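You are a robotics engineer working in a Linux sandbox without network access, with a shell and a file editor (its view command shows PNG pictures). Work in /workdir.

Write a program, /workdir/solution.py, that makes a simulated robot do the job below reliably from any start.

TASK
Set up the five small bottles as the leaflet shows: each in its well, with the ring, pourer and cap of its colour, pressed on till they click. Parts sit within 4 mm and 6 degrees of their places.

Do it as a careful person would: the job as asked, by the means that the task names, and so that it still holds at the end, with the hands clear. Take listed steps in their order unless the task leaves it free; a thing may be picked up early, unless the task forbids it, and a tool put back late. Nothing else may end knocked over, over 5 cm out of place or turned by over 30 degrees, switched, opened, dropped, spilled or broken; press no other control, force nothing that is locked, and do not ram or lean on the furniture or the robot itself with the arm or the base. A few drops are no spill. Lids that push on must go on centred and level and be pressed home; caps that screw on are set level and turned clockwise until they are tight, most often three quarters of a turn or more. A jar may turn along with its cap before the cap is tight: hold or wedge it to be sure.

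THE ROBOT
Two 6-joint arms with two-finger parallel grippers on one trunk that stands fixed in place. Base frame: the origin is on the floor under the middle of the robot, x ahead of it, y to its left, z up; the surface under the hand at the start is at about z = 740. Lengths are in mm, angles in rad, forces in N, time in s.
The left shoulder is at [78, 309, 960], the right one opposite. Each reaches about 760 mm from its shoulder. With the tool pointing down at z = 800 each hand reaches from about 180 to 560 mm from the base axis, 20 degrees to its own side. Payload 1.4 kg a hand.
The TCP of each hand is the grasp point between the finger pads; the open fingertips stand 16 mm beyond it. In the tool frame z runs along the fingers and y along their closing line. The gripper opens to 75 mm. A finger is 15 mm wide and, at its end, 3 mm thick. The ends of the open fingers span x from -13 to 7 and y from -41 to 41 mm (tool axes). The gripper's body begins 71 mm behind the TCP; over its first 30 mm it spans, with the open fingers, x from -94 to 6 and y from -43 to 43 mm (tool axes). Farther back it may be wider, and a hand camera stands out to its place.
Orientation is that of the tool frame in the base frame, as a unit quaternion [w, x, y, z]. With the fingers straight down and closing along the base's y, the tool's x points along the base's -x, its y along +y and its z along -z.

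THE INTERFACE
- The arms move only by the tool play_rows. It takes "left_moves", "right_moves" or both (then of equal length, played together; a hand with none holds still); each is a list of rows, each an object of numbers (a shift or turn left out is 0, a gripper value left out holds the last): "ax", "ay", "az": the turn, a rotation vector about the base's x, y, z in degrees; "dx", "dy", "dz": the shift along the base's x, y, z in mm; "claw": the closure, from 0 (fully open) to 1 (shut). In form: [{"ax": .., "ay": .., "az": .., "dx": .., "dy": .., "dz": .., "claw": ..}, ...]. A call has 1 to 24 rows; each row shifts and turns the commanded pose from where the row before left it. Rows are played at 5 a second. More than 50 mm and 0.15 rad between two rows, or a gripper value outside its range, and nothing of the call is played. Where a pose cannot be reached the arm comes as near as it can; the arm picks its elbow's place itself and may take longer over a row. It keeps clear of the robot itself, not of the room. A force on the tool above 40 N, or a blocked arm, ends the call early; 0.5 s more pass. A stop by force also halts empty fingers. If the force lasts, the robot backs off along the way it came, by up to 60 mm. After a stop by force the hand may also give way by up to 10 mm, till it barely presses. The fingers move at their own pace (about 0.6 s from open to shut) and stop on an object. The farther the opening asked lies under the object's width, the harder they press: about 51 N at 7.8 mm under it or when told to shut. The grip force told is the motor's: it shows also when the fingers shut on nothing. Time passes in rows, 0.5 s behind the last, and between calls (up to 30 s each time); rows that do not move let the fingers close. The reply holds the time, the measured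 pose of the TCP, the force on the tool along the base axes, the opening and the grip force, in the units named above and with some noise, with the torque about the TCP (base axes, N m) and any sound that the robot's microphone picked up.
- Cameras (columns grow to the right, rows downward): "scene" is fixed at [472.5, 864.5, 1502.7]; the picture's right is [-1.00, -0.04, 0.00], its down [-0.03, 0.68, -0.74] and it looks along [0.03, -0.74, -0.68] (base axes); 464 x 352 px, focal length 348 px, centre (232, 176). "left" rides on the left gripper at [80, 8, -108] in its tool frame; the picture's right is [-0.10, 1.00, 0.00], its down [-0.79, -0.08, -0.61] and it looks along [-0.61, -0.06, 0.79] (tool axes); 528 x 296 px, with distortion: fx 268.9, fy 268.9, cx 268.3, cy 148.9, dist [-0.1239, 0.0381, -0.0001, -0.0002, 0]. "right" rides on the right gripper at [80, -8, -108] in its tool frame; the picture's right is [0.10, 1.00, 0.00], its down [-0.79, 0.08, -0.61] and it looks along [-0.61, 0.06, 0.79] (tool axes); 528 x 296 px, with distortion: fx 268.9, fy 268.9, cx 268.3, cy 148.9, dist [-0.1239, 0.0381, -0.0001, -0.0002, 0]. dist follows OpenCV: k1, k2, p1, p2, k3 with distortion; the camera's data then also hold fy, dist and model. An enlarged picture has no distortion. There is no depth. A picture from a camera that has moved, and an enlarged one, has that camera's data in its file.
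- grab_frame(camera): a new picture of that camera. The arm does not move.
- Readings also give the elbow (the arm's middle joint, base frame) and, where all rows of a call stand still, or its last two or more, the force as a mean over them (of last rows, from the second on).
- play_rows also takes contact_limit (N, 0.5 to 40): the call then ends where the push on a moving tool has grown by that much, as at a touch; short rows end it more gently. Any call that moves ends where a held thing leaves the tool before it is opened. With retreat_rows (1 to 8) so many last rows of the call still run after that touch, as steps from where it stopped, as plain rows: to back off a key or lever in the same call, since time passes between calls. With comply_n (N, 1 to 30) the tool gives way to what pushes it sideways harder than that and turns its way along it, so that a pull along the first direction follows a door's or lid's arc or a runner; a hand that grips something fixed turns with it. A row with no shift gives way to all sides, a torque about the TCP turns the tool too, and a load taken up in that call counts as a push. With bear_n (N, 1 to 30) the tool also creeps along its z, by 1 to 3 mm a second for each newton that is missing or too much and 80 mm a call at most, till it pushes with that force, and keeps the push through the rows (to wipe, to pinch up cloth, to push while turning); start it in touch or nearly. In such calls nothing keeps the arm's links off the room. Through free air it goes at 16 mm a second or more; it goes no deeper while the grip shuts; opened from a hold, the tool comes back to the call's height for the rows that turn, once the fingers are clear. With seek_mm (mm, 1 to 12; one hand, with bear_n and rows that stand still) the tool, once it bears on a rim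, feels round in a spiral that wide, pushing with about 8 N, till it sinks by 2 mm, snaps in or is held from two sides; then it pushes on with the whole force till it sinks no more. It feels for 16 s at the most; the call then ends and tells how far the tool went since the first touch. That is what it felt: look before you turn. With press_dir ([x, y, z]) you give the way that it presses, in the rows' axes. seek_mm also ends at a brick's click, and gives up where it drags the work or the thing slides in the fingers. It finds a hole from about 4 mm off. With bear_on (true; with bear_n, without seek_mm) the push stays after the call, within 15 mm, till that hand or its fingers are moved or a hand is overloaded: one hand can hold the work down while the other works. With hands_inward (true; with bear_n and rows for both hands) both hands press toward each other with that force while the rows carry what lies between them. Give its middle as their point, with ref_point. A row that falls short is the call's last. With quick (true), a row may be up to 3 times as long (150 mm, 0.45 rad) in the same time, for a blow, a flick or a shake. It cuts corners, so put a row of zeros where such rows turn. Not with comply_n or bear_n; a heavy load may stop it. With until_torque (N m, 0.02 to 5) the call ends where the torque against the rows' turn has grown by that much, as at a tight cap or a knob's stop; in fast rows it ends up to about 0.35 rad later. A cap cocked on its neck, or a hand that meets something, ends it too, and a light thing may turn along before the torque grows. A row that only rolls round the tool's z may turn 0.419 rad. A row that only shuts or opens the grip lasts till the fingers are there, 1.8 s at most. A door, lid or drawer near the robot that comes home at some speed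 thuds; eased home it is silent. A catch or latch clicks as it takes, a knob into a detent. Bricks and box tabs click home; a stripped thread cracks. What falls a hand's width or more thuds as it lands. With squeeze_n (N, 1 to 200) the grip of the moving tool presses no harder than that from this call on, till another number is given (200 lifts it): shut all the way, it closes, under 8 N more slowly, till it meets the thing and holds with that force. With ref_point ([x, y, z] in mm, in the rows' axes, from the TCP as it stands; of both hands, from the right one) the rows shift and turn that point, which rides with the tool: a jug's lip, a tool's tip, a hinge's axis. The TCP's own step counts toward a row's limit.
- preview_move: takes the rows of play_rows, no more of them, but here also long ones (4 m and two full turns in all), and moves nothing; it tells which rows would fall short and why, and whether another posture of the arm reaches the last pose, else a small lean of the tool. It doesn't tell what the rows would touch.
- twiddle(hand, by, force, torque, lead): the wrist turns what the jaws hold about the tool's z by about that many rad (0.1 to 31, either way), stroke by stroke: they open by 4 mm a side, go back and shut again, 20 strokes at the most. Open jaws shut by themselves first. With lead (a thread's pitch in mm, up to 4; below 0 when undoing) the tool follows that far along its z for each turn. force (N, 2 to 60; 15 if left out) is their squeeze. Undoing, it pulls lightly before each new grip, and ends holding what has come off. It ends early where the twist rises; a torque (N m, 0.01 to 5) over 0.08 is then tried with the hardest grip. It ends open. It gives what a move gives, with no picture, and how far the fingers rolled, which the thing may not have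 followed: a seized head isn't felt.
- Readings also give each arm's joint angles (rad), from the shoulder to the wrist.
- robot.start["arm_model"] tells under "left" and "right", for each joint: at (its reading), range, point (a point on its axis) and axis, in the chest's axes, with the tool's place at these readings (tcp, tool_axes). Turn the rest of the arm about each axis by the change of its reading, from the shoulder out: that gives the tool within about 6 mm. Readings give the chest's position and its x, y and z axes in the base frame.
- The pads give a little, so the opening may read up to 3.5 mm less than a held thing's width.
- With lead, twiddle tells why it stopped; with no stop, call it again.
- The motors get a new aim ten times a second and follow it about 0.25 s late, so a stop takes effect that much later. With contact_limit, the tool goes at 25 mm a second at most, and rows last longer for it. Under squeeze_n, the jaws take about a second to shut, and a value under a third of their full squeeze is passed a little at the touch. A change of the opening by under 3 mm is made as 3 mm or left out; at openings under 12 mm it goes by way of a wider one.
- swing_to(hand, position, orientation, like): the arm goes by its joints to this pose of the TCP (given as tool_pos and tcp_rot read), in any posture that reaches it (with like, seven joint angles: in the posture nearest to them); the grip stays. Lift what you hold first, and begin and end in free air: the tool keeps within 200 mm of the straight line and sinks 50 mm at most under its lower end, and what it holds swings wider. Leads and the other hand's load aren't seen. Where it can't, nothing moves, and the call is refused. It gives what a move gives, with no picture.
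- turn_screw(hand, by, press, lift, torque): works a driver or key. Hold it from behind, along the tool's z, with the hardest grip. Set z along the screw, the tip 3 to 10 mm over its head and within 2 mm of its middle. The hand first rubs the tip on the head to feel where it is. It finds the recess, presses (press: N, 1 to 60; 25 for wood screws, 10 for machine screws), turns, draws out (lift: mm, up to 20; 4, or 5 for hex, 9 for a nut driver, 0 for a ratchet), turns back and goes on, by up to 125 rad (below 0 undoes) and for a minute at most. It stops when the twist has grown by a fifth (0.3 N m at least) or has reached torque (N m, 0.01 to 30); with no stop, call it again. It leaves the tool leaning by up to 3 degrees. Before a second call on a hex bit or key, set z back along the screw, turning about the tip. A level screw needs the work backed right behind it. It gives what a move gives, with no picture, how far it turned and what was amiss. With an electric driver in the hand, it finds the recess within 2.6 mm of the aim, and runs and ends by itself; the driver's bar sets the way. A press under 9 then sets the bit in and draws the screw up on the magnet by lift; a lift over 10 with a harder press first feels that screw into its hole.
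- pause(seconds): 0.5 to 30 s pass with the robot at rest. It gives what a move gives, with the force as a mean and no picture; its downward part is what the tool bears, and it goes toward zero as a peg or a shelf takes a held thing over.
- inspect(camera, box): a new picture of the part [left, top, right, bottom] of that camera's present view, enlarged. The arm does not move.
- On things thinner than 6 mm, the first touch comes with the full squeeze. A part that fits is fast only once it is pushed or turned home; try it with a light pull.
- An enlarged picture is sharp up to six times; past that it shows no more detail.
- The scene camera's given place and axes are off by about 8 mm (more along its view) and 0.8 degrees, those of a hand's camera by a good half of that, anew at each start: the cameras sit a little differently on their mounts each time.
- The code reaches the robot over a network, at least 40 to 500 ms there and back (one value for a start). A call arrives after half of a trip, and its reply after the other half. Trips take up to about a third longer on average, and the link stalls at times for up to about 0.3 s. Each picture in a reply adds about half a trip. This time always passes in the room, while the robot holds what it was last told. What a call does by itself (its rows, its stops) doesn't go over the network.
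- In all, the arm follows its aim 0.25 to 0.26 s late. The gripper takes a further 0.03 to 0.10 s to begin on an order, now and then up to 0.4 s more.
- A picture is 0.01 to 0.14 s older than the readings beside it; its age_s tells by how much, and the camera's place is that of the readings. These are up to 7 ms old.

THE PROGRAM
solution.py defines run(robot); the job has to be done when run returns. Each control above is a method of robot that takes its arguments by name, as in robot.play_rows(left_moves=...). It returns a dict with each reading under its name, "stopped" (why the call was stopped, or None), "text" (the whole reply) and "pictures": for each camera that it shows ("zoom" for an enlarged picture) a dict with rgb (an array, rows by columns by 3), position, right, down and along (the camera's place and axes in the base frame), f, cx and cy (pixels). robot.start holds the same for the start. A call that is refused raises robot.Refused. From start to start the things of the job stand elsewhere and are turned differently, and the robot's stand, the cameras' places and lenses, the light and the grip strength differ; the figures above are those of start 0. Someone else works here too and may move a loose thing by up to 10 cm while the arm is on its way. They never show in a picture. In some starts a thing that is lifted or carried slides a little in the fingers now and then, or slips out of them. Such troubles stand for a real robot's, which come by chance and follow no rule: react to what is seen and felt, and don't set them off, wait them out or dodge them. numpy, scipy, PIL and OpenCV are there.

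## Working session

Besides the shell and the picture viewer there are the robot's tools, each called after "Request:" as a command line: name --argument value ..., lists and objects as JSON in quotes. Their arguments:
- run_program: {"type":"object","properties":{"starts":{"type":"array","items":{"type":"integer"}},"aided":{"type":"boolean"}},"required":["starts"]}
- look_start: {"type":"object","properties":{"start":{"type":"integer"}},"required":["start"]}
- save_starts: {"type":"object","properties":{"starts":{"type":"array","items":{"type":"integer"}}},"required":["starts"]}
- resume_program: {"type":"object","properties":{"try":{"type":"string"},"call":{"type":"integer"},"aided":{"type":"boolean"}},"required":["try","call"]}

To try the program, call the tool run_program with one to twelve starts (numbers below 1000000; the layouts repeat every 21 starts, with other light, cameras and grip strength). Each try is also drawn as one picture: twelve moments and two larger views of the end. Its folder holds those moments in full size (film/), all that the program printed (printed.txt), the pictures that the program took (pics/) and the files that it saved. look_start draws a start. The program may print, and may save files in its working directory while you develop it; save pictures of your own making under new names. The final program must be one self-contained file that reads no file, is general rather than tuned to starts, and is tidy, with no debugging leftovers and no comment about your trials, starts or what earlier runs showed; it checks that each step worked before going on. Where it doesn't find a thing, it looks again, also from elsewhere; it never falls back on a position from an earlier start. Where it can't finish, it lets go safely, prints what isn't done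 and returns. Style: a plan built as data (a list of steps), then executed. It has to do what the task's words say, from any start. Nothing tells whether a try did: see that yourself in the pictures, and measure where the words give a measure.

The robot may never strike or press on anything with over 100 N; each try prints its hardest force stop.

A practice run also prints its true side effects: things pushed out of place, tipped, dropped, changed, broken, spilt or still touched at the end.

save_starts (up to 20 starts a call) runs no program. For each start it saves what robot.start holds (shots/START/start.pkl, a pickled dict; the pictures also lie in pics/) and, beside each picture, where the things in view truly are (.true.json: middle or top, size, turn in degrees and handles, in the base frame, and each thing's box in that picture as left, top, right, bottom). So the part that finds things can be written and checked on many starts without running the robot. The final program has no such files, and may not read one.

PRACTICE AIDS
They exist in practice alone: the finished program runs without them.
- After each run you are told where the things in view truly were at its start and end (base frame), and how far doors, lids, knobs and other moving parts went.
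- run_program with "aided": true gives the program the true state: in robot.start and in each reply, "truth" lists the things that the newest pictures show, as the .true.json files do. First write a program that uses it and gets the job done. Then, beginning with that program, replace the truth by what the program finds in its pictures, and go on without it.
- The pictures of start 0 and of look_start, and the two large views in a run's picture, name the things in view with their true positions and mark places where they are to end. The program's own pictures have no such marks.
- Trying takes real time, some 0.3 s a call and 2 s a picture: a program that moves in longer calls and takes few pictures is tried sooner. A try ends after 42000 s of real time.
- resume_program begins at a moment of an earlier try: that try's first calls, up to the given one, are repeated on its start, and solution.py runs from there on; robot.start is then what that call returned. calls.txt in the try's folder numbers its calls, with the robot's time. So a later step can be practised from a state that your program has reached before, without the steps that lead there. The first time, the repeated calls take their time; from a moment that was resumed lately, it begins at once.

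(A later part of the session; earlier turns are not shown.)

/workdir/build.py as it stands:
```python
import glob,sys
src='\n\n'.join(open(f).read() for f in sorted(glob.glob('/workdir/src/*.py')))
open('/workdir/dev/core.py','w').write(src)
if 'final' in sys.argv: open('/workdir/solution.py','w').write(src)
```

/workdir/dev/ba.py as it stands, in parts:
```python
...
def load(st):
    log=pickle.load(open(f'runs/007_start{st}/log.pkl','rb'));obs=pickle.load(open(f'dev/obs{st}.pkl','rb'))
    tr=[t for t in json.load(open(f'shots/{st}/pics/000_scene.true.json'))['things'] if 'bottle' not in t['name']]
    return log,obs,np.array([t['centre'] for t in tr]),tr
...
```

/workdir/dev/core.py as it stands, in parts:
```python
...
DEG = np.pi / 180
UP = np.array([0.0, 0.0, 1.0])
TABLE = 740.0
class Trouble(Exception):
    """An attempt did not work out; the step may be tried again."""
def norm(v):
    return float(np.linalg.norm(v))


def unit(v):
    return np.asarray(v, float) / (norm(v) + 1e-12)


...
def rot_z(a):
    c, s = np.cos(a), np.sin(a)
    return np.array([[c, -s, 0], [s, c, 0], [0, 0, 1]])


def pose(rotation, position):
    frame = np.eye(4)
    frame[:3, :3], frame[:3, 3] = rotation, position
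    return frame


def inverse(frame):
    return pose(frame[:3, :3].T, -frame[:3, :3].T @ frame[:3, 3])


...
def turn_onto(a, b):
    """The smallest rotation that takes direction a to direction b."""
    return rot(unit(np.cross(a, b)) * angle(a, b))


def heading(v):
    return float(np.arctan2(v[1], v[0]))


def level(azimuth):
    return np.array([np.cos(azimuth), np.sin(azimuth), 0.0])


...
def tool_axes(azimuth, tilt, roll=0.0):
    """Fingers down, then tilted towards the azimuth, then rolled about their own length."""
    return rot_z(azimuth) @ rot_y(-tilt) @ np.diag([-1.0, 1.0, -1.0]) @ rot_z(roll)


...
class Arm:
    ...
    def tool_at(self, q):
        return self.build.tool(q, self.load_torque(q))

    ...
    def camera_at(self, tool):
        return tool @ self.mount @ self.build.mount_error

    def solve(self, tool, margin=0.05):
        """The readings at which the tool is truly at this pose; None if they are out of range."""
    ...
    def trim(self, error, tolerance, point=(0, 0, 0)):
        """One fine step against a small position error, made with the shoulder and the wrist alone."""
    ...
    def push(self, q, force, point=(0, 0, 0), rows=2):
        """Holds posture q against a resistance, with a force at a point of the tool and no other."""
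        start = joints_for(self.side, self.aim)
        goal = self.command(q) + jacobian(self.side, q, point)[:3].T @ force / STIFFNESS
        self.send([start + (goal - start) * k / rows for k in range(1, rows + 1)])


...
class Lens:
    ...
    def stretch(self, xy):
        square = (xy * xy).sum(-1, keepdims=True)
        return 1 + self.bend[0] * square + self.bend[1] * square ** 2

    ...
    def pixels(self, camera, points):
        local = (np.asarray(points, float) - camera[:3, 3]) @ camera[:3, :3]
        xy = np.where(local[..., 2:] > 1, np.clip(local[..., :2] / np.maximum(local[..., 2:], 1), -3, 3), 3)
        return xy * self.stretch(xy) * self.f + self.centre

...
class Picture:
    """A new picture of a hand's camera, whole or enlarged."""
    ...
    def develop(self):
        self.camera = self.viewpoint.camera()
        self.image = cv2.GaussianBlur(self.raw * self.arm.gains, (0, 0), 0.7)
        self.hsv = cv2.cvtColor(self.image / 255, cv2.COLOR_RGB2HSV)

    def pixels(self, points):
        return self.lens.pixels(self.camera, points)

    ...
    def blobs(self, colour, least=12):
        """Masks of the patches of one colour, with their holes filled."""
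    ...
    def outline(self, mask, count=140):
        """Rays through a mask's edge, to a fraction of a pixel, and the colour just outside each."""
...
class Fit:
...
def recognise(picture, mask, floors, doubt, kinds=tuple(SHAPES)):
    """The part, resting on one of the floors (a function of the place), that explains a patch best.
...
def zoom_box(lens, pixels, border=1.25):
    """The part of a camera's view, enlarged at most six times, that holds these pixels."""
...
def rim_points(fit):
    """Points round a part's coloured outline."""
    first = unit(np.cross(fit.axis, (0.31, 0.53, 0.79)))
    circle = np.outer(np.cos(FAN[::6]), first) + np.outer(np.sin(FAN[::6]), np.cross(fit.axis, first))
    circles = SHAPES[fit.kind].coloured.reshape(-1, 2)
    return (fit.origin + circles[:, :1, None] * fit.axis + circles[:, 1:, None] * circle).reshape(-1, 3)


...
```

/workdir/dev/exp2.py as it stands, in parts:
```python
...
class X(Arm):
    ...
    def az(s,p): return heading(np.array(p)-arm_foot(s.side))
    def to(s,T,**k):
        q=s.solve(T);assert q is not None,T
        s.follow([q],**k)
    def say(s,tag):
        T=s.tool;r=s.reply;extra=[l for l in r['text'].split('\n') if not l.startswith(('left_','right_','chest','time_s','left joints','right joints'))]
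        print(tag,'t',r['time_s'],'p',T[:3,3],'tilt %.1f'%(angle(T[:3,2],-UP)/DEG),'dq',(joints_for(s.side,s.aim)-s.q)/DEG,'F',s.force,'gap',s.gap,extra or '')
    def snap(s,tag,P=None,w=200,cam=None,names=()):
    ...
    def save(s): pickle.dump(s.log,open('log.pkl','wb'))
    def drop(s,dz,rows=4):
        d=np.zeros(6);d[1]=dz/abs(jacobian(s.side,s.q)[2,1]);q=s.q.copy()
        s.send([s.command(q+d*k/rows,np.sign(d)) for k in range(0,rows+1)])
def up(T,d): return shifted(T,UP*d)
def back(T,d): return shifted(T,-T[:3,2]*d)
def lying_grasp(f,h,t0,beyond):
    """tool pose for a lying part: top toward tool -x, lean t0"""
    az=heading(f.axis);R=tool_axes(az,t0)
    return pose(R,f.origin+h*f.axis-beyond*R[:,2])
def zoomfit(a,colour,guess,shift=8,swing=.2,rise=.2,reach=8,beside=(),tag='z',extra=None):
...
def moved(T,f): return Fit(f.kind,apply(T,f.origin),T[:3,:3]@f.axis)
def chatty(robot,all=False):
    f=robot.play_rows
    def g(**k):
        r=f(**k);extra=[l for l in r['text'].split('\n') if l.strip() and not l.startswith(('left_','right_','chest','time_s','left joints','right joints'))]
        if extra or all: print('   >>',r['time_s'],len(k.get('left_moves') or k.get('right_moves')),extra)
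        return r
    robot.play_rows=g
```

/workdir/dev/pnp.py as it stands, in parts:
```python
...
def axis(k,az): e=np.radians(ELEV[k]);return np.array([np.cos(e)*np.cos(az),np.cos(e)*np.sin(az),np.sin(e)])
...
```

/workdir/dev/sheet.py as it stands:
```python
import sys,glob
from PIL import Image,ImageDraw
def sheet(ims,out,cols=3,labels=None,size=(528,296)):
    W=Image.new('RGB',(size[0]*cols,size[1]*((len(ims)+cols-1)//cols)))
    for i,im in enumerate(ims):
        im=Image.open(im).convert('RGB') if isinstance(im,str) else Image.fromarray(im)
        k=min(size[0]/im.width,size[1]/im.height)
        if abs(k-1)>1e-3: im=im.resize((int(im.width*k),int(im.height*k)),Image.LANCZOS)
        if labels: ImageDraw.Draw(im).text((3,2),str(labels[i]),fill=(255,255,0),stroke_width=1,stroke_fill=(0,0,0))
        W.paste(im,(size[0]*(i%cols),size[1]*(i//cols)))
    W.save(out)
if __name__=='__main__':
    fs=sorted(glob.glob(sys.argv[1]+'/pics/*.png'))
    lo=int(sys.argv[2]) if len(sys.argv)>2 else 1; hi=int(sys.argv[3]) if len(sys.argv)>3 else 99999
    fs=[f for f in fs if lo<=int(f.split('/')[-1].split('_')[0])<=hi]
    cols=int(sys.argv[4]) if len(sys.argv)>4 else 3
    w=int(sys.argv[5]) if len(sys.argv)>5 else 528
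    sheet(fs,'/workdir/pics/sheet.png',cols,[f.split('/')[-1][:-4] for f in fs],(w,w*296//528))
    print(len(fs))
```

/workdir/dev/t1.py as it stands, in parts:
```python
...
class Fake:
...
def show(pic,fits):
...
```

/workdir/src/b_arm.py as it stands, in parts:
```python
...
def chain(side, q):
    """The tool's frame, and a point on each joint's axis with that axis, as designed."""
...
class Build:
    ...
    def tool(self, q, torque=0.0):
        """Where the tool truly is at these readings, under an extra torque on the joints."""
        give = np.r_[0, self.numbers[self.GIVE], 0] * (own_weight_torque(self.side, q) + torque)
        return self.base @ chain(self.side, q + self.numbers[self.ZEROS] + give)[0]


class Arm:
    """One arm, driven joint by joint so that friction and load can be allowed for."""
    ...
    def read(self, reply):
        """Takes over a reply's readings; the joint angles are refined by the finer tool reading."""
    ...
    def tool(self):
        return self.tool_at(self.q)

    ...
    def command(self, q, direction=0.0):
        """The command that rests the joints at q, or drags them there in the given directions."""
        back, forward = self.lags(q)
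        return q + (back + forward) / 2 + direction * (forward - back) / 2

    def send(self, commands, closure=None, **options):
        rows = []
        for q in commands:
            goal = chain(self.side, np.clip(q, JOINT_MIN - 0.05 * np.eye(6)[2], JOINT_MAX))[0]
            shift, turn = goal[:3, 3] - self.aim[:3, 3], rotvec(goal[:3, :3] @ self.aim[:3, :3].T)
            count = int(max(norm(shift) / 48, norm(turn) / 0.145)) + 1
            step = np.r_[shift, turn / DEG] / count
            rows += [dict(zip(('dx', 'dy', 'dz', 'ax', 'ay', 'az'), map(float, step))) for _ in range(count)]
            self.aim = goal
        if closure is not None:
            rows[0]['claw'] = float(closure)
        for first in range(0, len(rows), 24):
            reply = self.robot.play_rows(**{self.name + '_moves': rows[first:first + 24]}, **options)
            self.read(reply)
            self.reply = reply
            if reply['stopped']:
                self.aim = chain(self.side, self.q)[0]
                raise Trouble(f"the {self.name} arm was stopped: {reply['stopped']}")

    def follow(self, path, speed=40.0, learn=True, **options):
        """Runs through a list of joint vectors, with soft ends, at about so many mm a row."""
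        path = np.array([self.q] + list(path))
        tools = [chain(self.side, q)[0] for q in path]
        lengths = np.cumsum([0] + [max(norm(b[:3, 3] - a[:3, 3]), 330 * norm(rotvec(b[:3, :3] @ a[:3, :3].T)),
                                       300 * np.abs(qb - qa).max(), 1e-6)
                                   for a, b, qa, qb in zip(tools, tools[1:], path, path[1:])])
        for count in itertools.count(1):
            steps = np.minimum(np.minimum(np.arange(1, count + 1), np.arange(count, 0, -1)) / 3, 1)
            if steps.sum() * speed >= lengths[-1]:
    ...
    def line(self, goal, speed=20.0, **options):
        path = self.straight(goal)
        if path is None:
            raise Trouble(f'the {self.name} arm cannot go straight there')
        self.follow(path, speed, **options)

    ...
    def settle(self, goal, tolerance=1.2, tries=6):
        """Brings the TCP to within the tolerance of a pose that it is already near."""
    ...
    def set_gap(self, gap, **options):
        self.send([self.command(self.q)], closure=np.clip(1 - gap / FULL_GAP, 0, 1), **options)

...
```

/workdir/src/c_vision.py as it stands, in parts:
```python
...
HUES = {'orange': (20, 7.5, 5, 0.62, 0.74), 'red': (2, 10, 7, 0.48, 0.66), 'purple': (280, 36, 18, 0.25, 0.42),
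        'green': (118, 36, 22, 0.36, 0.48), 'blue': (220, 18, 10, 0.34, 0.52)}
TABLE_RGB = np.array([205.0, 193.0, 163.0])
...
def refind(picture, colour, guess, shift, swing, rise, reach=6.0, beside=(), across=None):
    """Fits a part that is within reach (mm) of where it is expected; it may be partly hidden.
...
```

```bash
cd /workdir && python3 - <<'EOF'
s=open('src/b_arm.py').read()
s=s.replace('''                raise Trouble(f"the {self.name} arm was stopped: {reply['stopped']}")
''','''                raise Trouble(f"the {self.name} arm was stopped: {reply['stopped']}")
            if 'out of reach' in reply['text']:
                self.restart()
                raise Trouble(f'the {self.name} arm fell short')

    def restart(self):
        """Gives an absolute command, the present pose, after which relative rows are exact again."""
        self.aim = chain(self.side, self.command(self.q))[0]
        x, y, z, w = Rotation.from_matrix(self.aim[:3, :3]).as_quat()
        self.read(self.robot.swing_to(hand=self.name, position=self.aim[:3, 3].tolist(), orientation=[w, x, y, z]))
''')
open('src/b_arm.py','w').write(s)
EOF
python3 build.py
cat > solution.py <<'EOF'
import sys;sys.path.insert(0,'/workdir/dev')
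from exp2 import *
def run(robot):
    chatty(robot)
    L=X(robot,'left',[-0.01,0.91,0.87,-0.5,0.04,-0.08]);R=X(robot,'right')
    try: go(L,R)
    finally: L.save()
def go(L,R):
    W=np.array([562,13,745.5]);a=L.az(W)
    L.set_gap(60);L.line(up(back(L.tool,40),60))
    R.to(pose(tool_axes(-70*DEG,15*DEG),[170,-560,1030]));R.say('r');R.restart();R.reply=L.robot.pause(seconds=.5);R.read(R.reply);R.say('restart')
    f=Fit('pourer',np.array([349.8,-56,755.8]),level(39*DEG)*np.cos(18*DEG)-UP*np.sin(18*DEG))
    G=pose(tool_axes(219*DEG,0),f.origin-11*f.axis+3*UP)
    L.to(up(G,100));L.set_gap(32);L.line(up(G,45));L.say('hover')
    L.line(up(G,20));L.settle(up(G,20));L.line(G,speed=6);L.say('at')
    L.set_gap(0);L.say('closed');inh=moved(inverse(L.tool),f);G=L.tool
    L.line(up(G,70));L.snap('held',L.tool[:3,3],160)
    P=pose(rot_z(122*DEG)@G[:3,:3],[340,260,G[2,3]+1]);P=pose(rot_z(-88*DEG)@P[:3,:3],P[:3,3]);P=pose(rot_z(20*DEG)@P[:3,:3],P[:3,3])
    L.to(up(P,70));L.line(up(P,10));L.line(P,speed=4);L.say('put');f=moved(L.tool,inh);L.set_gap(34);L.line(up(P,60))
    t0=-28*DEG
    G=lying_grasp(f,14,t0,6)
    L.to(up(G,70));L.set_gap(42);L.line(up(G,45));L.say('hover')
    f,pic=zoomfit(L,'green',f,(8,8,.5),.4,.02,12)
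    G=lying_grasp(f,14,t0,7);print(G)
    L.line(up(G,12));L.settle(up(G,12));L.line(G,speed=6);L.say('at');L.settle(G,tries=2);L.say('at');L.snap('at',L.tool[:3,3],160)
    L.set_gap(0);L.say('closed')
    g,_=zoomfit(L,'green',f,3,.2,.2,4,tag='closed')
    inh=moved(inverse(L.tool),g or f)
    L.line(up(L.tool,90));L.to(pose(tool_axes(-10*DEG,50*DEG),[420,200,980]));L.say('lifted')
    g,_=zoomfit(L,'green',moved(L.tool,inh),3,.2,.2,4,tag='held');inh=moved(inverse(L.tool),g);print('in hand',inh.origin,inh.axis)
    # place orientation
    tilt=np.arctan2(-inh.axis[0],-inh.axis[2]);Rm=tool_axes(a,tilt);Rm=turn_onto(Rm@inh.axis,UP)@Rm
    P=pose(Rm,np.r_[W[:2],899.5+20+8]-Rm@inh.origin);print('tilt',tilt/DEG)
    L.to(up(back(P,50),40));L.line(P);L.settle(P);L.say('above')
    L.snap('w');L.snap('s',W+[0,0,170],78,cam='scene',names=['cordial','green neck','green pourer'])
    ring=Fit('ring',np.r_[W[:2],871.5],UP);pr=moved(L.tool,inh)
    zoomfit(L,'green',ring,3,.03,.03,5,beside=[pr],extra=rim_points(pr))
    zoomfit(L,'green',pr,3,.1,.1,5,beside=[ring])
EOF
```

```text
(no output)
```

Request:
resume_program --try "runs/016_start0" --call 51

```text
start 0: the program crashed; ended at 106 s after 26 calls; force stops 0; side effects: pr pourer cordial on the floor; picture: runs/023_start0/film.png
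truly, at the start (base frame, mm): small vodka bottle middle [493.0, -267.0, 817.0], turned 54.0 degrees; orange neck ring middle [729.0, 266.0, 748.0], turned 53.0 degrees; small schnapps bottle middle [478.0, 210.0, 817.0], turned 88.0 degrees; red neck ring middle [790.0, 394.0, 748.0], turned -34.0 degrees; small puree bottle middle [563.0, -225.0, 817.0], turned 180.0 degrees; purple neck ring middle [382.0, 52.0, 748.0], turned -104.0 degrees; small cordial bottle middle [584.0, 357.0, 817.0], turned 92.0 degrees; green neck ring middle [443.0, 374.0, 748.0], turned -179.0 degrees; small syrup bottle middle [551.0, 459.0, 817.0], turned -14.0 degrees; blue neck ring middle [436.0, 114.0, 748.0], turned -150.0 degrees; orange pourer middle [269.0, -133.0, 752.0], turned 102.0 degrees; orange dust cap middle [728.0, 338.0, 749.0], turned 66.0 degrees; red pourer middle [337.0, -302.0, 753.0], turned 111.0 degrees; red dust cap middle [490.0, 65.0, 749.0], turned 176.0 degrees; purple pourer middle [499.0, -152.0, 753.0], turned -172.0 degrees; purple dust cap middle [452.0, 491.0, 749.0], turned 74.0 degrees
truly, at the end (base frame, mm): small vodka bottle middle [493.0, -267.0, 817.0], turned 54.0 degrees; orange neck ring middle [729.0, 266.0, 748.0], turned 53.0 degrees; small schnapps bottle middle [478.0, 210.0, 817.0], turned 88.0 degrees; red neck ring middle [790.0, 394.0, 748.0], turned -34.0 degrees; small puree bottle middle [563.0, -225.0, 817.0], turned 180.0 degrees; purple neck ring middle [382.0, 52.0, 748.0], turned -104.0 degrees; small cordial bottle middle [562.0, 13.0, 823.0], turned 56.0 degrees; green neck ring middle [562.0, 13.0, 880.0], turned 141.0 degrees; small syrup bottle middle [551.0, 459.0, 817.0], turned -14.0 degrees; blue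 neck ring middle [436.0, 114.0, 748.0], turned -150.0 degrees; orange pourer middle [269.0, -133.0, 752.0], turned 102.0 degrees; orange dust cap middle [728.0, 338.0, 749.0], turned 66.0 degrees; red pourer middle [337.0, -302.0, 753.0], turned 111.0 degrees; purple pourer middle [499.0, -152.0, 753.0], turned -172.0 degrees; purple dust cap middle [452.0, 491.0, 749.0], turned 74.0 degrees; green dust cap middle [337.0, 86.0, 749.0], turned 32.0 degrees
r t 70.2 p [ 168.93 -560.59 1030.  ] tilt 15.4 dq [-0.17 -0.25 -1.07  0.83  0.26 -0.06] F [-1.2  0.5 -3. ] gap 75.1 
restart t 72.0 p [ 169.09 -560.81 1030.32] tilt 15.4 dq [ 0.06 -0.01  0.08 -0.    0.08  0.05] F [-0.1 -0.3  0.5] gap 75.1 
hover t 79.2 p [340.51 -62.12 805.97] tilt 0.5 dq [ 0.23  0.67  0.85 -0.82  0.42 -0.35] F [ 1.  -0.7  0.5] gap 31.6 
at t 84.7 p [339.71 -62.13 761.28] tilt 0.5 dq [ 0.26  0.78  0.64 -0.84  0.73  0.03] F [-0.6  0.2  0.4] gap 31.6 
closed t 85.5 p [339.56 -61.75 760.77] tilt 0.6 dq [ 0.03 -0.24 -0.01 -0.11  0.04 -0.  ] F [-0.9  1.9  0.7] gap 15.1 
put t 93.2 p [339.92 259.6  760.98] tilt 0.7 dq [-0.11  0.27  0.41 -0.39 -0.02 -0.05] F [-0.3 -0.4  1.1] gap 14.8 
   >> 94.5 1 ['heard: thud, thud']
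hover t 105.7 p [340.58 287.76 802.38] tilt 27.8 dq [-0.06  0.54  0.37 -0.51 -0.67  0.42] F [0.  0.6 1.7] gap 41.8 
   fit z none
Traceback (most recent call last):
  File "solution.py", line 6, in run
    try: go(L,R)
         ~~^^^^^
  File "solution.py", line 24, in go
    G=lying_grasp(f,14,t0,7);print(G)
  File "/workdir/dev/exp2.py", line 44, in lying_grasp
    az=heading(f.axis);R=tool_axes(az,t0)
               ^^^^^^
AttributeError: 'NoneType' object has no attribute 'axis'
```

```bash
cd /workdir && sed -i 's/\[340,260,G\[2,3\]+1\]/[490,340,G[2,3]+1]/; s/L.to(up(P,70));L.line(up(P,10))/L.to(pose(P[:3,:3],[350,150,900]));L.to(pose(P[:3,:3],[350,340,900]));L.to(up(P,90));L.line(up(P,10))/; s/rot_z(20\*DEG)@P/rot_z(30*DEG)@P/; s/L.line(up(L.tool,90));L.to(pose(tool_axes(-10\*DEG,50\*DEG),\[420,200,980\]))/L.line(up(L.tool,90));L.to(pose(tool_axes(10*DEG,50*DEG),[480,350,1000]));L.to(pose(tool_axes(-20*DEG,60*DEG),[500,100,1030]))/' solution.py && python3 - <<'EOF'
import sys;sys.path.insert(0,'/workdir/dev')
from t1 import *
rb=Fake(pickle.load(open('shots/0/start.pkl','rb')));L=X(rb,'left')
R=tool_axes((219+64)*DEG,0)
for p in [[350,150,900],[350,340,900],[490,340,850],[490,340,760]]: print(L.solve(pose(R,p)))
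f=Fit('pourer',np.array([490,350,755.8]),level(103*DEG)*np.cos(18*DEG)-UP*np.sin(18*DEG))
for h in (0,45,70,90): print(L.solve(up(lying_grasp(f,14,-28*DEG,6),h)))
print(L.solve(pose(tool_axes(10*DEG,50*DEG),[480,350,1000])),L.solve(pose(tool_axes(-20*DEG,60*DEG),[500,100,1030])))
EOF
```

```text
[ 0.55  0.4   1.68  1.12  1.54 -0.81]
[-0.    0.2   1.93  1.06  1.55 -1.36]
[-0.    0.78  1.27  1.14  1.55 -1.36]
[-0.    0.92  1.4   0.87  1.55 -1.36]
[-0.42  1.04  1.36  0.89  1.07  1.34]
[-0.42  0.94  1.35  1.    1.07  1.34]
[-0.42  0.89  1.33  1.07  1.07  1.34]
[-0.42  0.86  1.3   1.12  1.07  1.34]
[-0.11  0.04  1.92  0.35  1.61  0.03] [0.43 0.15 1.81 0.19 1.62 0.03]
```

Request:
resume_program --try "runs/016_start0" --call 51

```text
start 0: the program crashed; ended at 127 s after 43 calls; force stops 0; side effects: pr pourer cordial is still touched; picture: runs/024_start0/film.png
truly, at the start (base frame, mm): small vodka bottle middle [493.0, -267.0, 817.0], turned 54.0 degrees; orange neck ring middle [729.0, 266.0, 748.0], turned 53.0 degrees; small schnapps bottle middle [478.0, 210.0, 817.0], turned 88.0 degrees; red neck ring middle [790.0, 394.0, 748.0], turned -34.0 degrees; small puree bottle middle [563.0, -225.0, 817.0], turned 180.0 degrees; purple neck ring middle [382.0, 52.0, 748.0], turned -104.0 degrees; small cordial bottle middle [584.0, 357.0, 817.0], turned 92.0 degrees; green neck ring middle [443.0, 374.0, 748.0], turned -179.0 degrees; small syrup bottle middle [551.0, 459.0, 817.0], turned -14.0 degrees; blue neck ring middle [436.0, 114.0, 748.0], turned -150.0 degrees; orange pourer middle [269.0, -133.0, 752.0], turned 102.0 degrees; orange dust cap middle [728.0, 338.0, 749.0], turned 66.0 degrees; red pourer middle [337.0,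 -302.0, 753.0], turned 111.0 degrees; red dust cap middle [490.0, 65.0, 749.0], turned 176.0 degrees; purple pourer middle [499.0, -152.0, 753.0], turned -172.0 degrees; purple dust cap middle [452.0, 491.0, 749.0], turned 74.0 degrees
truly, at the end (base frame, mm): small vodka bottle middle [493.0, -267.0, 817.0], turned 54.0 degrees; orange neck ring middle [729.0, 266.0, 748.0], turned 53.0 degrees; small schnapps bottle middle [478.0, 210.0, 817.0], turned 88.0 degrees; red neck ring middle [790.0, 394.0, 748.0], turned -34.0 degrees; small puree bottle middle [563.0, -225.0, 817.0], turned 180.0 degrees; purple neck ring middle [382.0, 52.0, 748.0], turned -104.0 degrees; small cordial bottle middle [562.0, 13.0, 823.0], turned 56.0 degrees; green neck ring middle [562.0, 13.0, 880.0], turned 141.0 degrees; small syrup bottle middle [578.0, 454.0, 817.0], turned -13.0 degrees; blue neck ring middle [436.0, 114.0, 748.0], turned -150.0 degrees; orange pourer middle [269.0, -133.0, 752.0], turned 102.0 degrees; orange dust cap middle [728.0, 338.0, 749.0], turned 66.0 degrees; red pourer middle [337.0, -302.0, 753.0], turned 111.0 degrees; purple pourer middle [499.0, -152.0, 753.0], turned -172.0 degrees; purple dust cap middle [452.0, 491.0, 749.0], turned 74.0 degrees; green pourer middle [483.0, 362.0, 753.0], turned 136.0 degrees
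r t 70.2 p [ 168.56 -560.99 1030.05] tilt 15.4 dq [ 0.02 -0.33 -0.97  0.78  0.41 -0.09] F [-1.  -0.1 -2.5] gap 75.1 
restart t 72.0 p [ 169.11 -560.98 1029.91] tilt 15.3 dq [-0.06 -0.03 -0.    0.05 -0.01 -0.01] F [ 0.  -0.5  0.7] gap 75.1 
hover t 79.2 p [340.87 -61.8  806.15] tilt 0.6 dq [ 0.28  0.58  1.06 -1.02  0.4  -0.12] F [-0.3  1.1  1.2] gap 31.6 
at t 86.0 p [339.36 -61.15 759.44] tilt 0.4 dq [ 0.21  0.73  0.14 -0.32  0.51 -0.07] F [ 0.1 -0.1  0. ] gap 31.6 
closed t 86.8 p [340.41 -61.44 759.87] tilt 0.3 dq [ 0.12 -0.18  0.1   0.04  0.09  0.11] F [-0.2 -0.4  0.1] gap 14.8 
put t 99.2 p [489.65 339.36 760.57] tilt 0.2 dq [-0.12  0.81  0.18 -0.13 -0.04  0.19] F [-0.5 -0.4  0.1] gap 14.8 
hover t 111.2 p [484.17 365.9  802.2 ] tilt 27.9 dq [-0.33  0.91  0.11 -0.21 -0.53 -0.06] F [-0.3 -0.8  0.2] gap 41.8 
   fit z pourer [486.48 348.82 756.56] axis [ 0.19  0.94 -0.29] mis 0.42 cov 10 sd [0.2  0.25 0.5 ]
[[ -0.18  -0.98  -0.1  489.86]
 [ -0.86   0.2   -0.46 365.18]
 [  0.47   0.    -0.88 758.73]
 [  0.     0.     0.     1.  ]]
at t 123.6 p [483.05 362.25 759.22] tilt 29.3 dq [ 0.43  1.   -0.14 -1.71  0.23  0.21] F [0.7 2.4 2.1] gap 41.5 
at t 125.3 p [488.4  365.66 761.31] tilt 28.4 dq [ 0.09 -1.43  0.34 -1.44 -0.61 -0.2 ] F [ 1.  -0.4 -1. ] gap 41.5 
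closed t 126.7 p [487.93 365.62 761.12] tilt 28.4 dq [ 0.05 -0.08 -0.43  0.25  0.09 -0.08] F [-1.2 -0.6 -0.4] gap 29.6 
   fit closed pourer [484.66 350.82 758.12] axis [-0.2   0.93 -0.32] mis 0.12 cov 103 sd [0.04 0.03 0.26]
Traceback (most recent call last):
  File "solution.py", line 6, in run
    try: go(L,R)
         ~~^^^^^
  File "solution.py", line 29, in go
    L.line(up(L.tool,90));L.to(pose(tool_axes(10*DEG,50*DEG),[480,350,1000]));L.to(pose(tool_axes(-20*DEG,60*DEG),[500,100,1030]));L.say('lifted')
    ~~~~~~^^^^^^^^^^^^^^^
  File "/workdir/dev/core.py", line 316, in line
    raise Trouble(f'the {self.name} arm cannot go straight there')
core.Trouble: the left arm cannot go straight there
```

```bash
cd /workdir && python3 dev/sheet.py runs/024_start0 1 199 2
```

```text
4
```

View /workdir/pics/sheet.png

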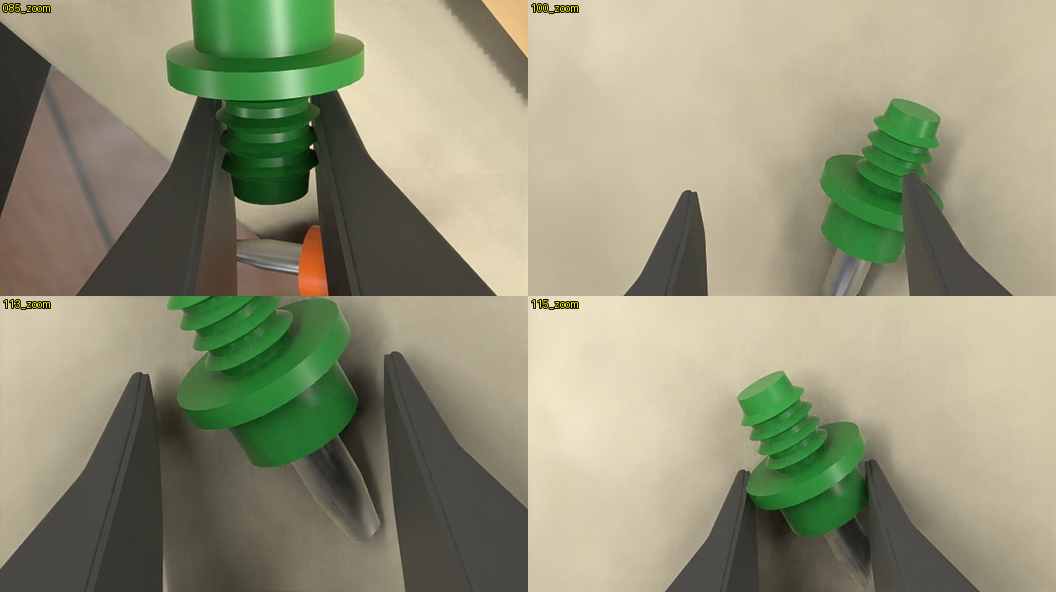

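```bash
cd /workdir && grep -n "" runs/024_start0/calls.txt | sed -n 74,82p; cat >> dev/exp2.py <<'EOF'
def look(a,colour,guess,border=2.2):
    cam=a.camera_at(a.tool);pic=Picture(a,zoom_box(a.lens,a.lens.pixels(cam,rim_points(guess)),border))
    r=[recognise(pic,m,lambda p,c:[TABLE],2.,(guess.kind,)) for m in pic.blobs(colour,150)]
    sc,f=max(r,key=lambda x:x[0]);print('   look %.2f'%sc,f.origin,f.axis,'az %.0f'%(heading(f.axis)/DEG),'mis %.2f'%f.misfit)
    return f
EOF
cat > solution.py <<'EOF'
import sys;sys.path.insert(0,'/workdir/dev')
from exp2 import *
def run(robot):
    chatty(robot)
    L=X(robot,'left');R=X(robot,'right');L.restart()
    try: go(L,R)
    finally: L.save()
def go(L,R):
    W=np.array([562,13,745.5]);a=L.az(W)
    f=Fit('pourer',np.array([486,350,755.8]),level(103*DEG)*np.cos(18*DEG)-UP*np.sin(18*DEG));t0=-28*DEG
    L.set_gap(75);f=look(L,'green',f,3);L.robot.pause(seconds=2);f=look(L,'green',f)
    G=lying_grasp(f,14,t0,7);L.line(up(G,40));f=look(L,'green',f);L.set_gap(42)
    G=lying_grasp(f,14,t0,7);print(G)
    L.line(up(G,12));L.settle(up(G,12));L.line(G,speed=6);L.say('at');L.settle(G,tries=2);L.say('at');L.snap('at',L.tool[:3,3],160)
    L.set_gap(0);L.say('closed')
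    g,_=zoomfit(L,'green',f,3,.2,.2,4,tag='closed')
    inh=moved(inverse(L.tool),g or f)
    L.line(up(L.tool,50));L.to(pose(tool_axes(10*DEG,50*DEG),[480,350,1000]));L.to(pose(tool_axes(-20*DEG,60*DEG),[500,100,1030]));L.say('lifted')
    g,_=zoomfit(L,'green',moved(L.tool,inh),3,.2,.2,4,tag='held');inh=moved(inverse(L.tool),g);print('in hand',inh.origin,inh.axis)
    # place orientation
    tilt=np.arctan2(-inh.axis[0],-inh.axis[2]);Rm=tool_axes(a,tilt);Rm=turn_onto(Rm@inh.axis,UP)@Rm
    P=pose(Rm,np.r_[W[:2],899.5+20+8]-Rm@inh.origin);print('tilt',tilt/DEG)
    L.to(up(back(P,50),40));L.line(P);L.settle(P);L.say('above')
    L.snap('w');L.snap('s',W+[0,0,170],78,cam='scene',names=['cordial','green neck','green pourer'])
    ring=Fit('ring',np.r_[W[:2],871.5],UP);pr=moved(L.tool,inh)
    zoomfit(L,'green',ring,3,.03,.03,5,beside=[pr],extra=rim_points(pr))
    zoomfit(L,'green',pr,3,.1,.1,5,beside=[ring])
EOF
```

```text
74:74 99.2 s play_rows
75:75 100.5 s play_rows
76:76 102.0 s play_rows
77:77 107.4 s play_rows
78:78 108.8 s play_rows
79:79 110.1 s play_rows
80:80 111.2 s play_rows
81:81 111.3 s inspect
82:82 114.3 s play_rows
```

Request:
resume_program --try "runs/024_start0" --call 80

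```text
start 0: the program ran to its end; ended at 142 s after 31 calls; force stops 0; side effects: pr pourer cordial is still touched; picture: runs/025_start0/film.png
truly, at the start (base frame, mm): small vodka bottle middle [493.0, -267.0, 817.0], turned 54.0 degrees; orange neck ring middle [729.0, 266.0, 748.0], turned 53.0 degrees; small schnapps bottle middle [478.0, 210.0, 817.0], turned 88.0 degrees; red neck ring middle [790.0, 394.0, 748.0], turned -34.0 degrees; small puree bottle middle [563.0, -225.0, 817.0], turned 180.0 degrees; purple neck ring middle [382.0, 52.0, 748.0], turned -104.0 degrees; small cordial bottle middle [584.0, 357.0, 817.0], turned 92.0 degrees; green neck ring middle [443.0, 374.0, 748.0], turned -179.0 degrees; small syrup bottle middle [551.0, 459.0, 817.0], turned -14.0 degrees; blue neck ring middle [436.0, 114.0, 748.0], turned -150.0 degrees; orange pourer middle [269.0, -133.0, 752.0], turned 102.0 degrees; orange dust cap middle [728.0, 338.0, 749.0], turned 66.0 degrees; red pourer middle [337.0, -302.0, 753.0], turned 111.0 degrees; red dust cap middle [490.0, 65.0, 749.0], turned 176.0 degrees; purple pourer middle [499.0, -152.0, 753.0], turned -172.0 degrees; purple dust cap middle [452.0, 491.0, 749.0], turned 74.0 degrees
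truly, at the end (base frame, mm): small vodka bottle middle [493.0, -267.0, 817.0], turned 54.0 degrees; orange neck ring middle [729.0, 266.0, 748.0], turned 53.0 degrees; small schnapps bottle middle [478.0, 210.0, 817.0], turned 88.0 degrees; red neck ring middle [790.0, 394.0, 748.0], turned -34.0 degrees; small puree bottle middle [563.0, -225.0, 817.0], turned 180.0 degrees; purple neck ring middle [382.0, 52.0, 748.0], turned -104.0 degrees; small cordial bottle middle [562.0, 13.0, 823.0], turned 56.0 degrees; green neck ring middle [562.0, 13.0, 880.0], turned 141.0 degrees; small syrup bottle middle [571.0, 452.0, 817.0], turned -6.0 degrees; blue neck ring middle [436.0, 114.0, 748.0], turned -150.0 degrees; orange pourer middle [269.0, -133.0, 752.0], turned 102.0 degrees; orange dust cap middle [728.0, 338.0, 749.0], turned 66.0 degrees; red pourer middle [337.0, -302.0, 753.0], turned 111.0 degrees; purple pourer middle [499.0, -152.0, 753.0], turned -172.0 degrees; purple dust cap middle [452.0, 491.0, 749.0], turned 74.0 degrees; green pourer middle [562.0, 11.0, 938.0], turned 71.0 degrees
   look 0.93 [465.23 352.08 756.89] [ 0.19  0.93 -0.31] az 78 mis 0.06
   look 0.93 [465.24 352.05 757.22] [ 0.19  0.93 -0.31] az 78 mis 0.06
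   look 0.95 [465.11 350.84 757.37] [ 0.2   0.93 -0.32] az 78 mis 0.07
[[ -0.18  -0.98  -0.1  468.56]
 [ -0.86   0.21  -0.46 367.04]
 [  0.47   0.    -0.88 759.13]
 [  0.     0.     0.     1.  ]]
at t 123.8 p [468.16 366.5  759.32] tilt 28.1 dq [-0.04  0.91 -0.47 -0.67 -0.01 -0.35] F [-5.5 -2.7  1.7] gap 41.5 
at t 123.8 p [468.16 366.5  759.32] tilt 28.1 dq [-0.04  0.91 -0.47 -0.67 -0.01 -0.35] F [-5.5 -2.7  1.7] gap 41.5 
closed t 125.1 p [468.13 366.46 759.67] tilt 28.1 dq [ 0.01 -0.04 -0.05 -0.1   0.01  0.  ] F [-0.9  0.5  0. ] gap 20.6 
   fit closed pourer [464.03 351.97 758.01] axis [ 0.2   0.92 -0.33] mis 0.05 cov 88 sd [0.04 0.03 0.31]
lifted t 133.3 p [ 498.96  100.09 1028.08] tilt 59.5 dq [ 0.22  0.45 -0.49 -1.08  0.32 -0.03] F [-0.5  0.7 -0.5] gap 20.6 
   fit held pourer [ 501.3   100.27 1013.35] axis [ 0.11 -0.03  0.99] mis 0.45 cov 51 sd [0.53 0.22 0.1 ]
in hand [11.61  0.96  9.31] [-0.91  0.01 -0.41]
tilt 65.86741098543257
above t 141.5 p [559.17  14.39 942.95] tilt 66.4 dq [ 0.01 -0.23 -0.02 -0.47 -0.07  0.05] F [-2.5  0.9 -0.1] gap 20.6 
   fit z ring [561.15  14.29 873.76] axis [-0.05  0.02  1.  ] mis 0.07 cov 69 sd [0.38 0.23 0.3 ]
   fit z pourer [562.21  12.42 929.18] axis [ 0.01 -0.01  1.  ] mis 0.43 cov 57 sd [0.49 0.32 0.09]
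```

```bash
cd /workdir && python3 dev/sheet.py runs/025_start0 104 199 2 600; ls runs/025_start0/pics | grep png | tr '\n' ' '; tail -6 runs/025_start0/calls.txt
```

```text
9
103_zoom.png 106_zoom.png 108_zoom.png 115_zoom.png 117_zoom.png 122_zoom.png 132_left.png 133_zoom.png 134_zoom.png 135_zoom.png 106 140.6 s play_rows
107 141.5 s play_rows
108 141.5 s grab_frame
109 141.6 s inspect
110 141.7 s inspect
111 141.8 s inspect
```

View /workdir/pics/sheet.png

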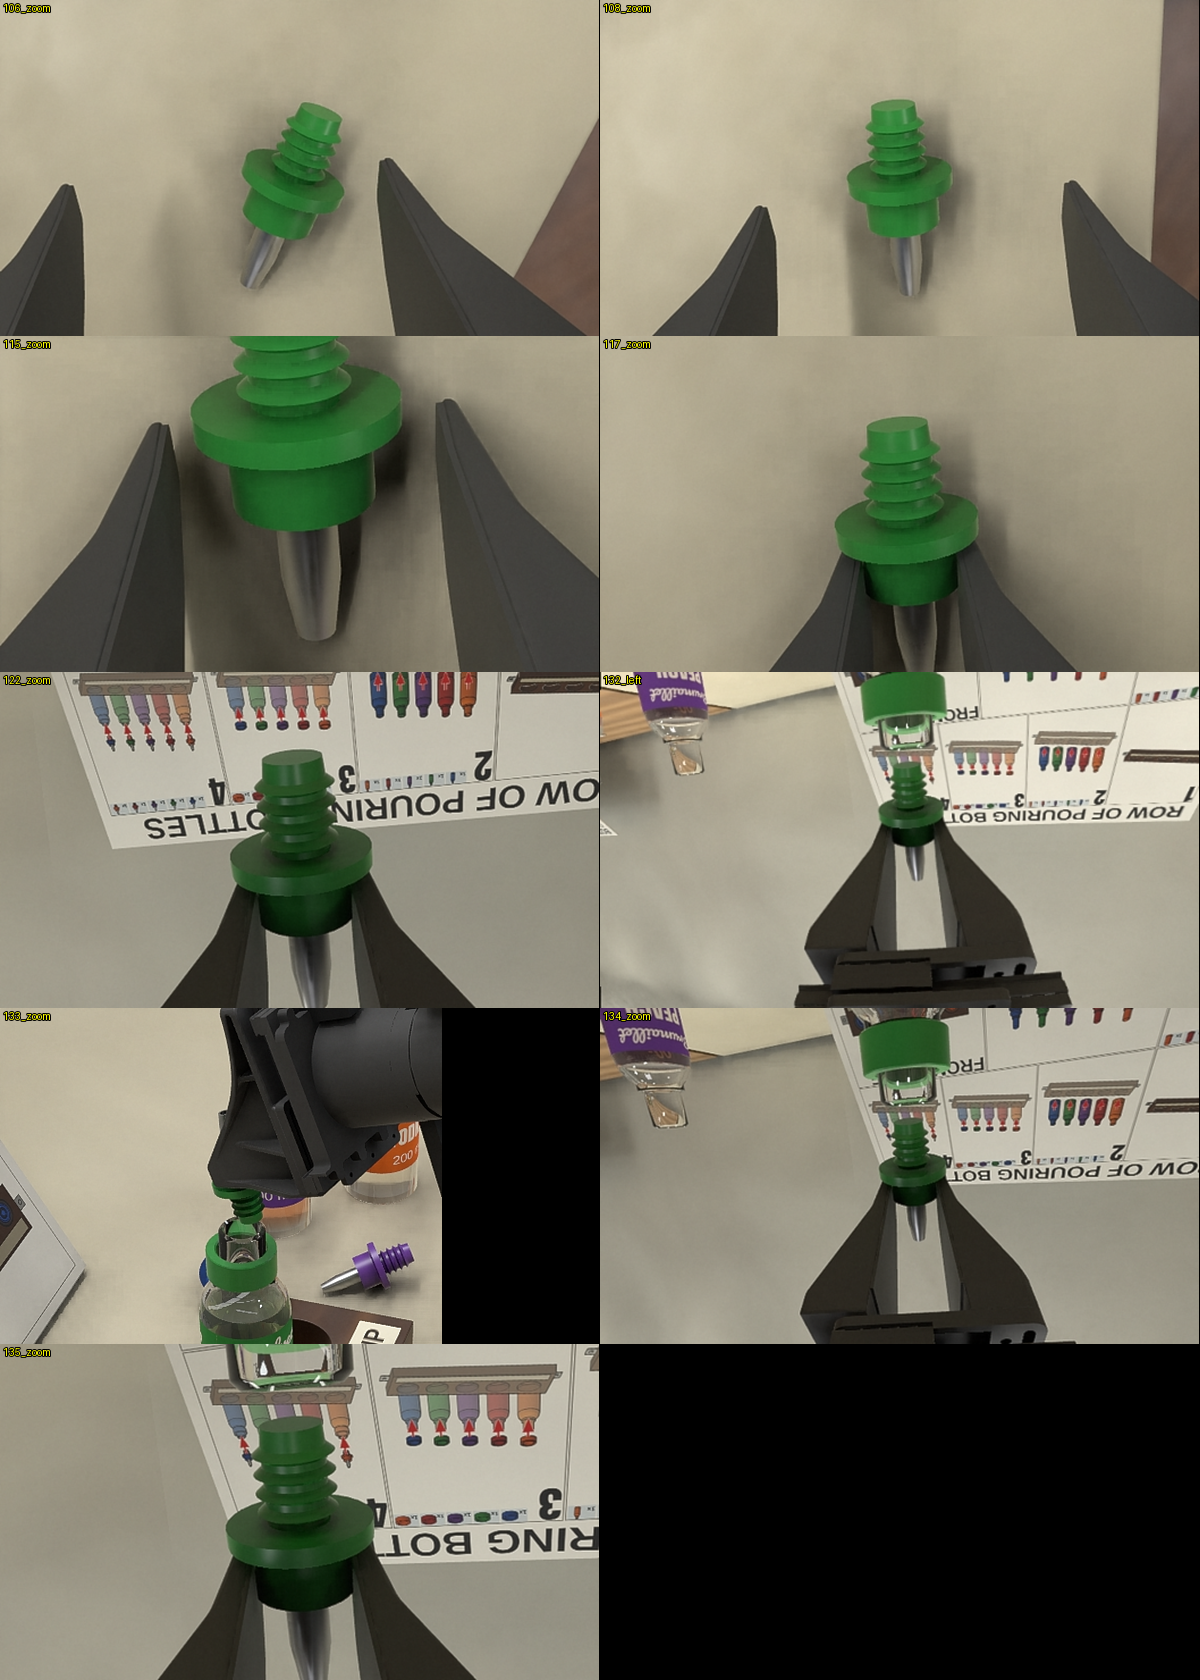

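```bash
cd /workdir && cat > dev/t2.py <<'EOF'
import sys;sys.path.insert(0,'/workdir/dev')
from t1 import *
from sheet import sheet
class A_: gains=np.ones(3,np.float32)
def load(e,gains=None):
    p=Picture.__new__(Picture);p.arm=A_();p.lens=e['lens'];p.raw=e['raw']
    if gains is not None: p.arm.gains=gains
    class V: camera=staticmethod(lambda: e['camera'])
    p.viewpoint=V;p.develop();return p
def dots(im,pic,rays,col=(255,0,255)):
    for u,v in rays*pic.lens.stretch(rays)*pic.lens.f+pic.lens.centre: cv2.circle(im,(int(round(u)),int(round(v))),1,col,-1)
    return im
if __name__=='__main__':
    ims=[]
    for e in pickle.load(open(sys.argv[1]+'/log.pkl','rb')):
        if 'fit' not in e: continue
        pic=load(e);rays,b=pic.outline(np.max(pic.blobs(e['colour'],25),axis=0),400)
        ims.append(show(pic,[(e['guess'],'g')]));ims.append(dots(show(pic,[(e['fit'],'f')] if e['fit'] else []),pic,rays))
    sheet(ims,'pics/sheet.png',2)
EOF
python3 dev/t2.py runs/025_start0
```

```text
(no output)
```

View /workdir/pics/sheet.png

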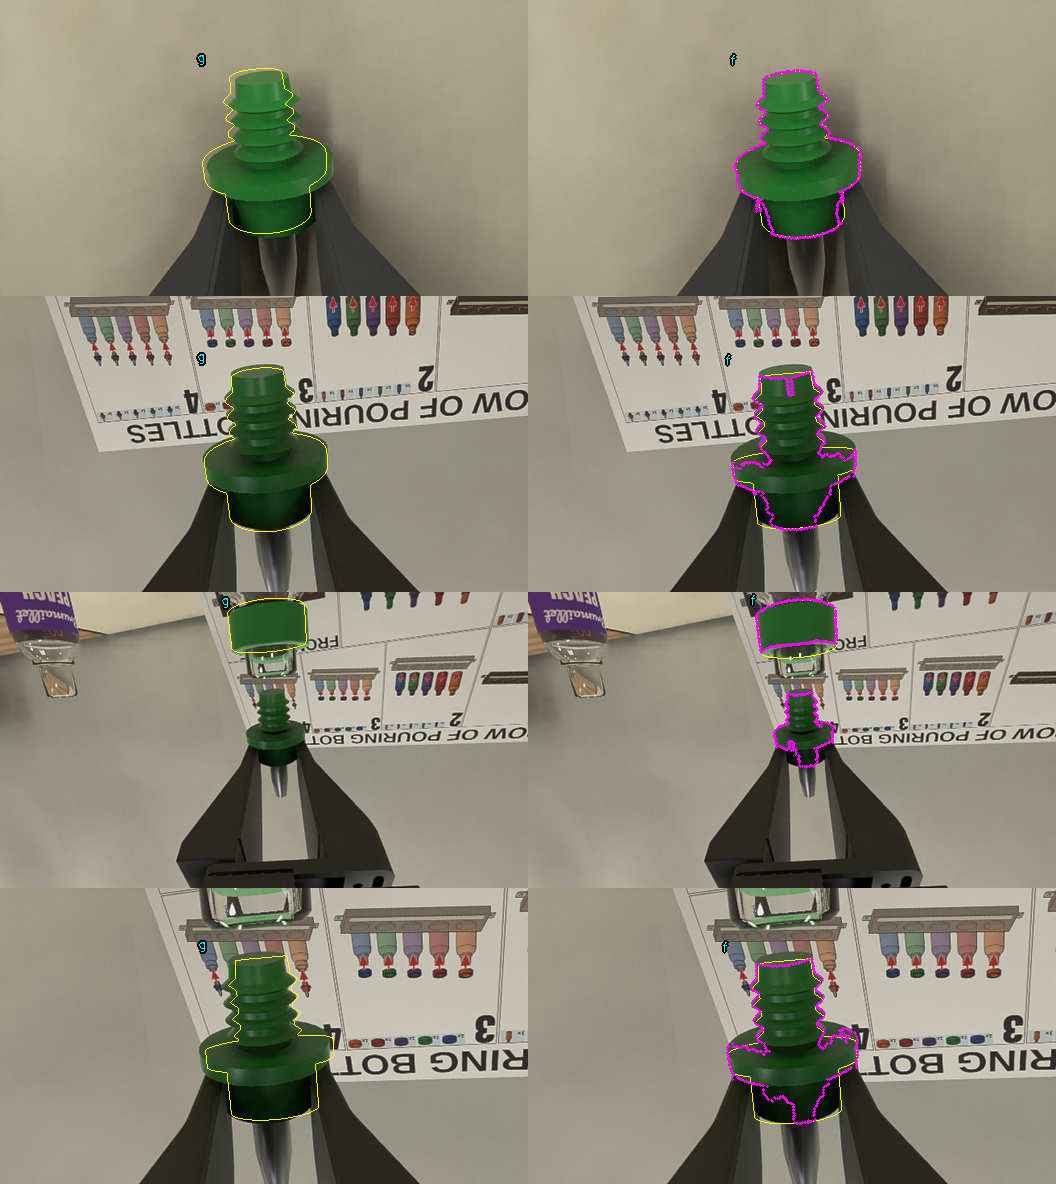

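```bash
cd /workdir && python3 - <<'EOF'
import sys;sys.path.insert(0,'/workdir/dev')
from t2 import *
rb=Fake(pickle.load(open('shots/0/start.pkl','rb')));L=X(rb,'left')
for e in pickle.load(open('runs/025_start0/log.pkl','rb')):
    if e['tag']=='closed': g=moved(inverse(L.tool_at(e['q'])),e['fit']);print(g.origin,g.axis.round(4).tolist())
    if e['tag']=='held':
        p=load(e)
        for u,v in [(230,158),(300,155),(258,73),(265,100),(265,130),(265,188),(245,215),(400,200),(330,100)]: print(u,v,p.image[v,u],p.hsv[v,u])
EOF
sed -n 98,108p runs/025_start0/calls.txt
```

```text
[12.47  0.97  8.55] [-0.9873, -0.0003, -0.1591]
230 158 [55.57 68.74 47.12] [96.55  0.31  0.27]
300 155 [49.72 64.21 42.77] [100.57   0.33   0.25]
258 73 [ 84.34 102.24  74.22] [98.32  0.27  0.4 ]
265 100 [40.54 77.17 35.39] [112.6    0.54   0.3 ]
265 130 [42.02 78.66 42.95] [121.51   0.47   0.31]
265 188 [26.48 64.99 29.56] [124.79   0.59   0.25]
245 215 [ 7.86 33.87  9.37] [123.48   0.77   0.13]
400 200 [147.05 144.39 129.93] [50.68  0.12  0.58]
330 100 [175.31 179.34 174.86] [113.93   0.03   0.7 ]
98 133.3 s play_rows
99 133.3 s inspect
100 135.0 s play_rows
101 136.7 s play_rows
102 137.5 s play_rows
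103 138.3 s play_rows
104 139.0 s play_rows
105 139.8 s play_rows
106 140.6 s play_rows
107 141.5 s play_rows
108 141.5 s grab_frame
```

```bash
cd /workdir && sed -i "s/'green': (118, 36, 22, 0.36, 0.48)/'green': (118, 36, 22, 0.22, 0.48)/" src/c_vision.py && python3 build.py && cat > solution.py <<'EOF'
import sys;sys.path.insert(0,'/workdir/dev')
from exp2 import *
def run(robot):
    chatty(robot)
    L=X(robot,'left');R=X(robot,'right');L.restart()
    try: go(L,R)
    finally: L.save()
def go(L,R):
    W=np.array([562,13,745.5]);a=L.az(W)
    inh=Fit('pourer',np.array([12.47,.97,8.55]),unit([-0.9873, -0.0003, -0.1591]))
    tilt=np.arctan2(-inh.axis[0],-inh.axis[2]);Rm=tool_axes(a,tilt);Rm=turn_onto(Rm@inh.axis,UP)@Rm
    P=pose(Rm,np.r_[W[:2],899.5+20+6]-Rm@inh.origin);print('tilt',tilt/DEG)
    L.to(up(P,25));L.line(P);L.settle(P);L.say('above')
    for i in range(6):
        ring=Fit('ring',np.r_[W[:2],872.5],UP);pr=moved(L.tool,inh)
        r,pic=zoomfit(L,'green',ring,3,.02,.02,4,beside=[pr],extra=rim_points(pr)[:36])
        g=refind(pic,'green',pr,1,.02,.02,2,[r]);print('   held',g.origin-pr.origin,g.misfit)
        e=r.origin+UP*(28+6)-(pr.origin-20*pr.axis);print('   e',e)
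        L.snap('s',W+[0,0,160],78,cam='scene',names=['cordial','green neck','green pourer'])
        if norm(e[:2])<.6: break
        L.trim(e*[1,1,.3],1.)
    for i in range(4): L.drop(4);L.say('drop');L.snap('k',L.tool[:3,3]-15*UP,300,names=['cordial','green neck','green pourer'])
    L.line(up(L.tool,-14),speed=4,learn=False);L.say('down');L.snap('k',L.tool[:3,3]-15*UP,300,names=['cordial','green neck','green pourer'])
    for F in [2,4,6,8,10]:
        L.push(L.q,-F*UP,inh.origin);L.say('push%d'%F)
        if 'click' in L.reply['text']: break
    L.snap('k',L.tool[:3,3]-15*UP,300,names=['cordial','green neck','green pourer'])
    L.push(L.q,0*UP);L.say('relax');L.set_gap(45);L.line(up(back(L.tool,40),10));L.snap('m',W+[0,0,150],78,cam='scene',names=['cordial','green neck','green pourer']);L.snap('k',W+[0,0,160],300)
EOF
```

```text
(no output)
```

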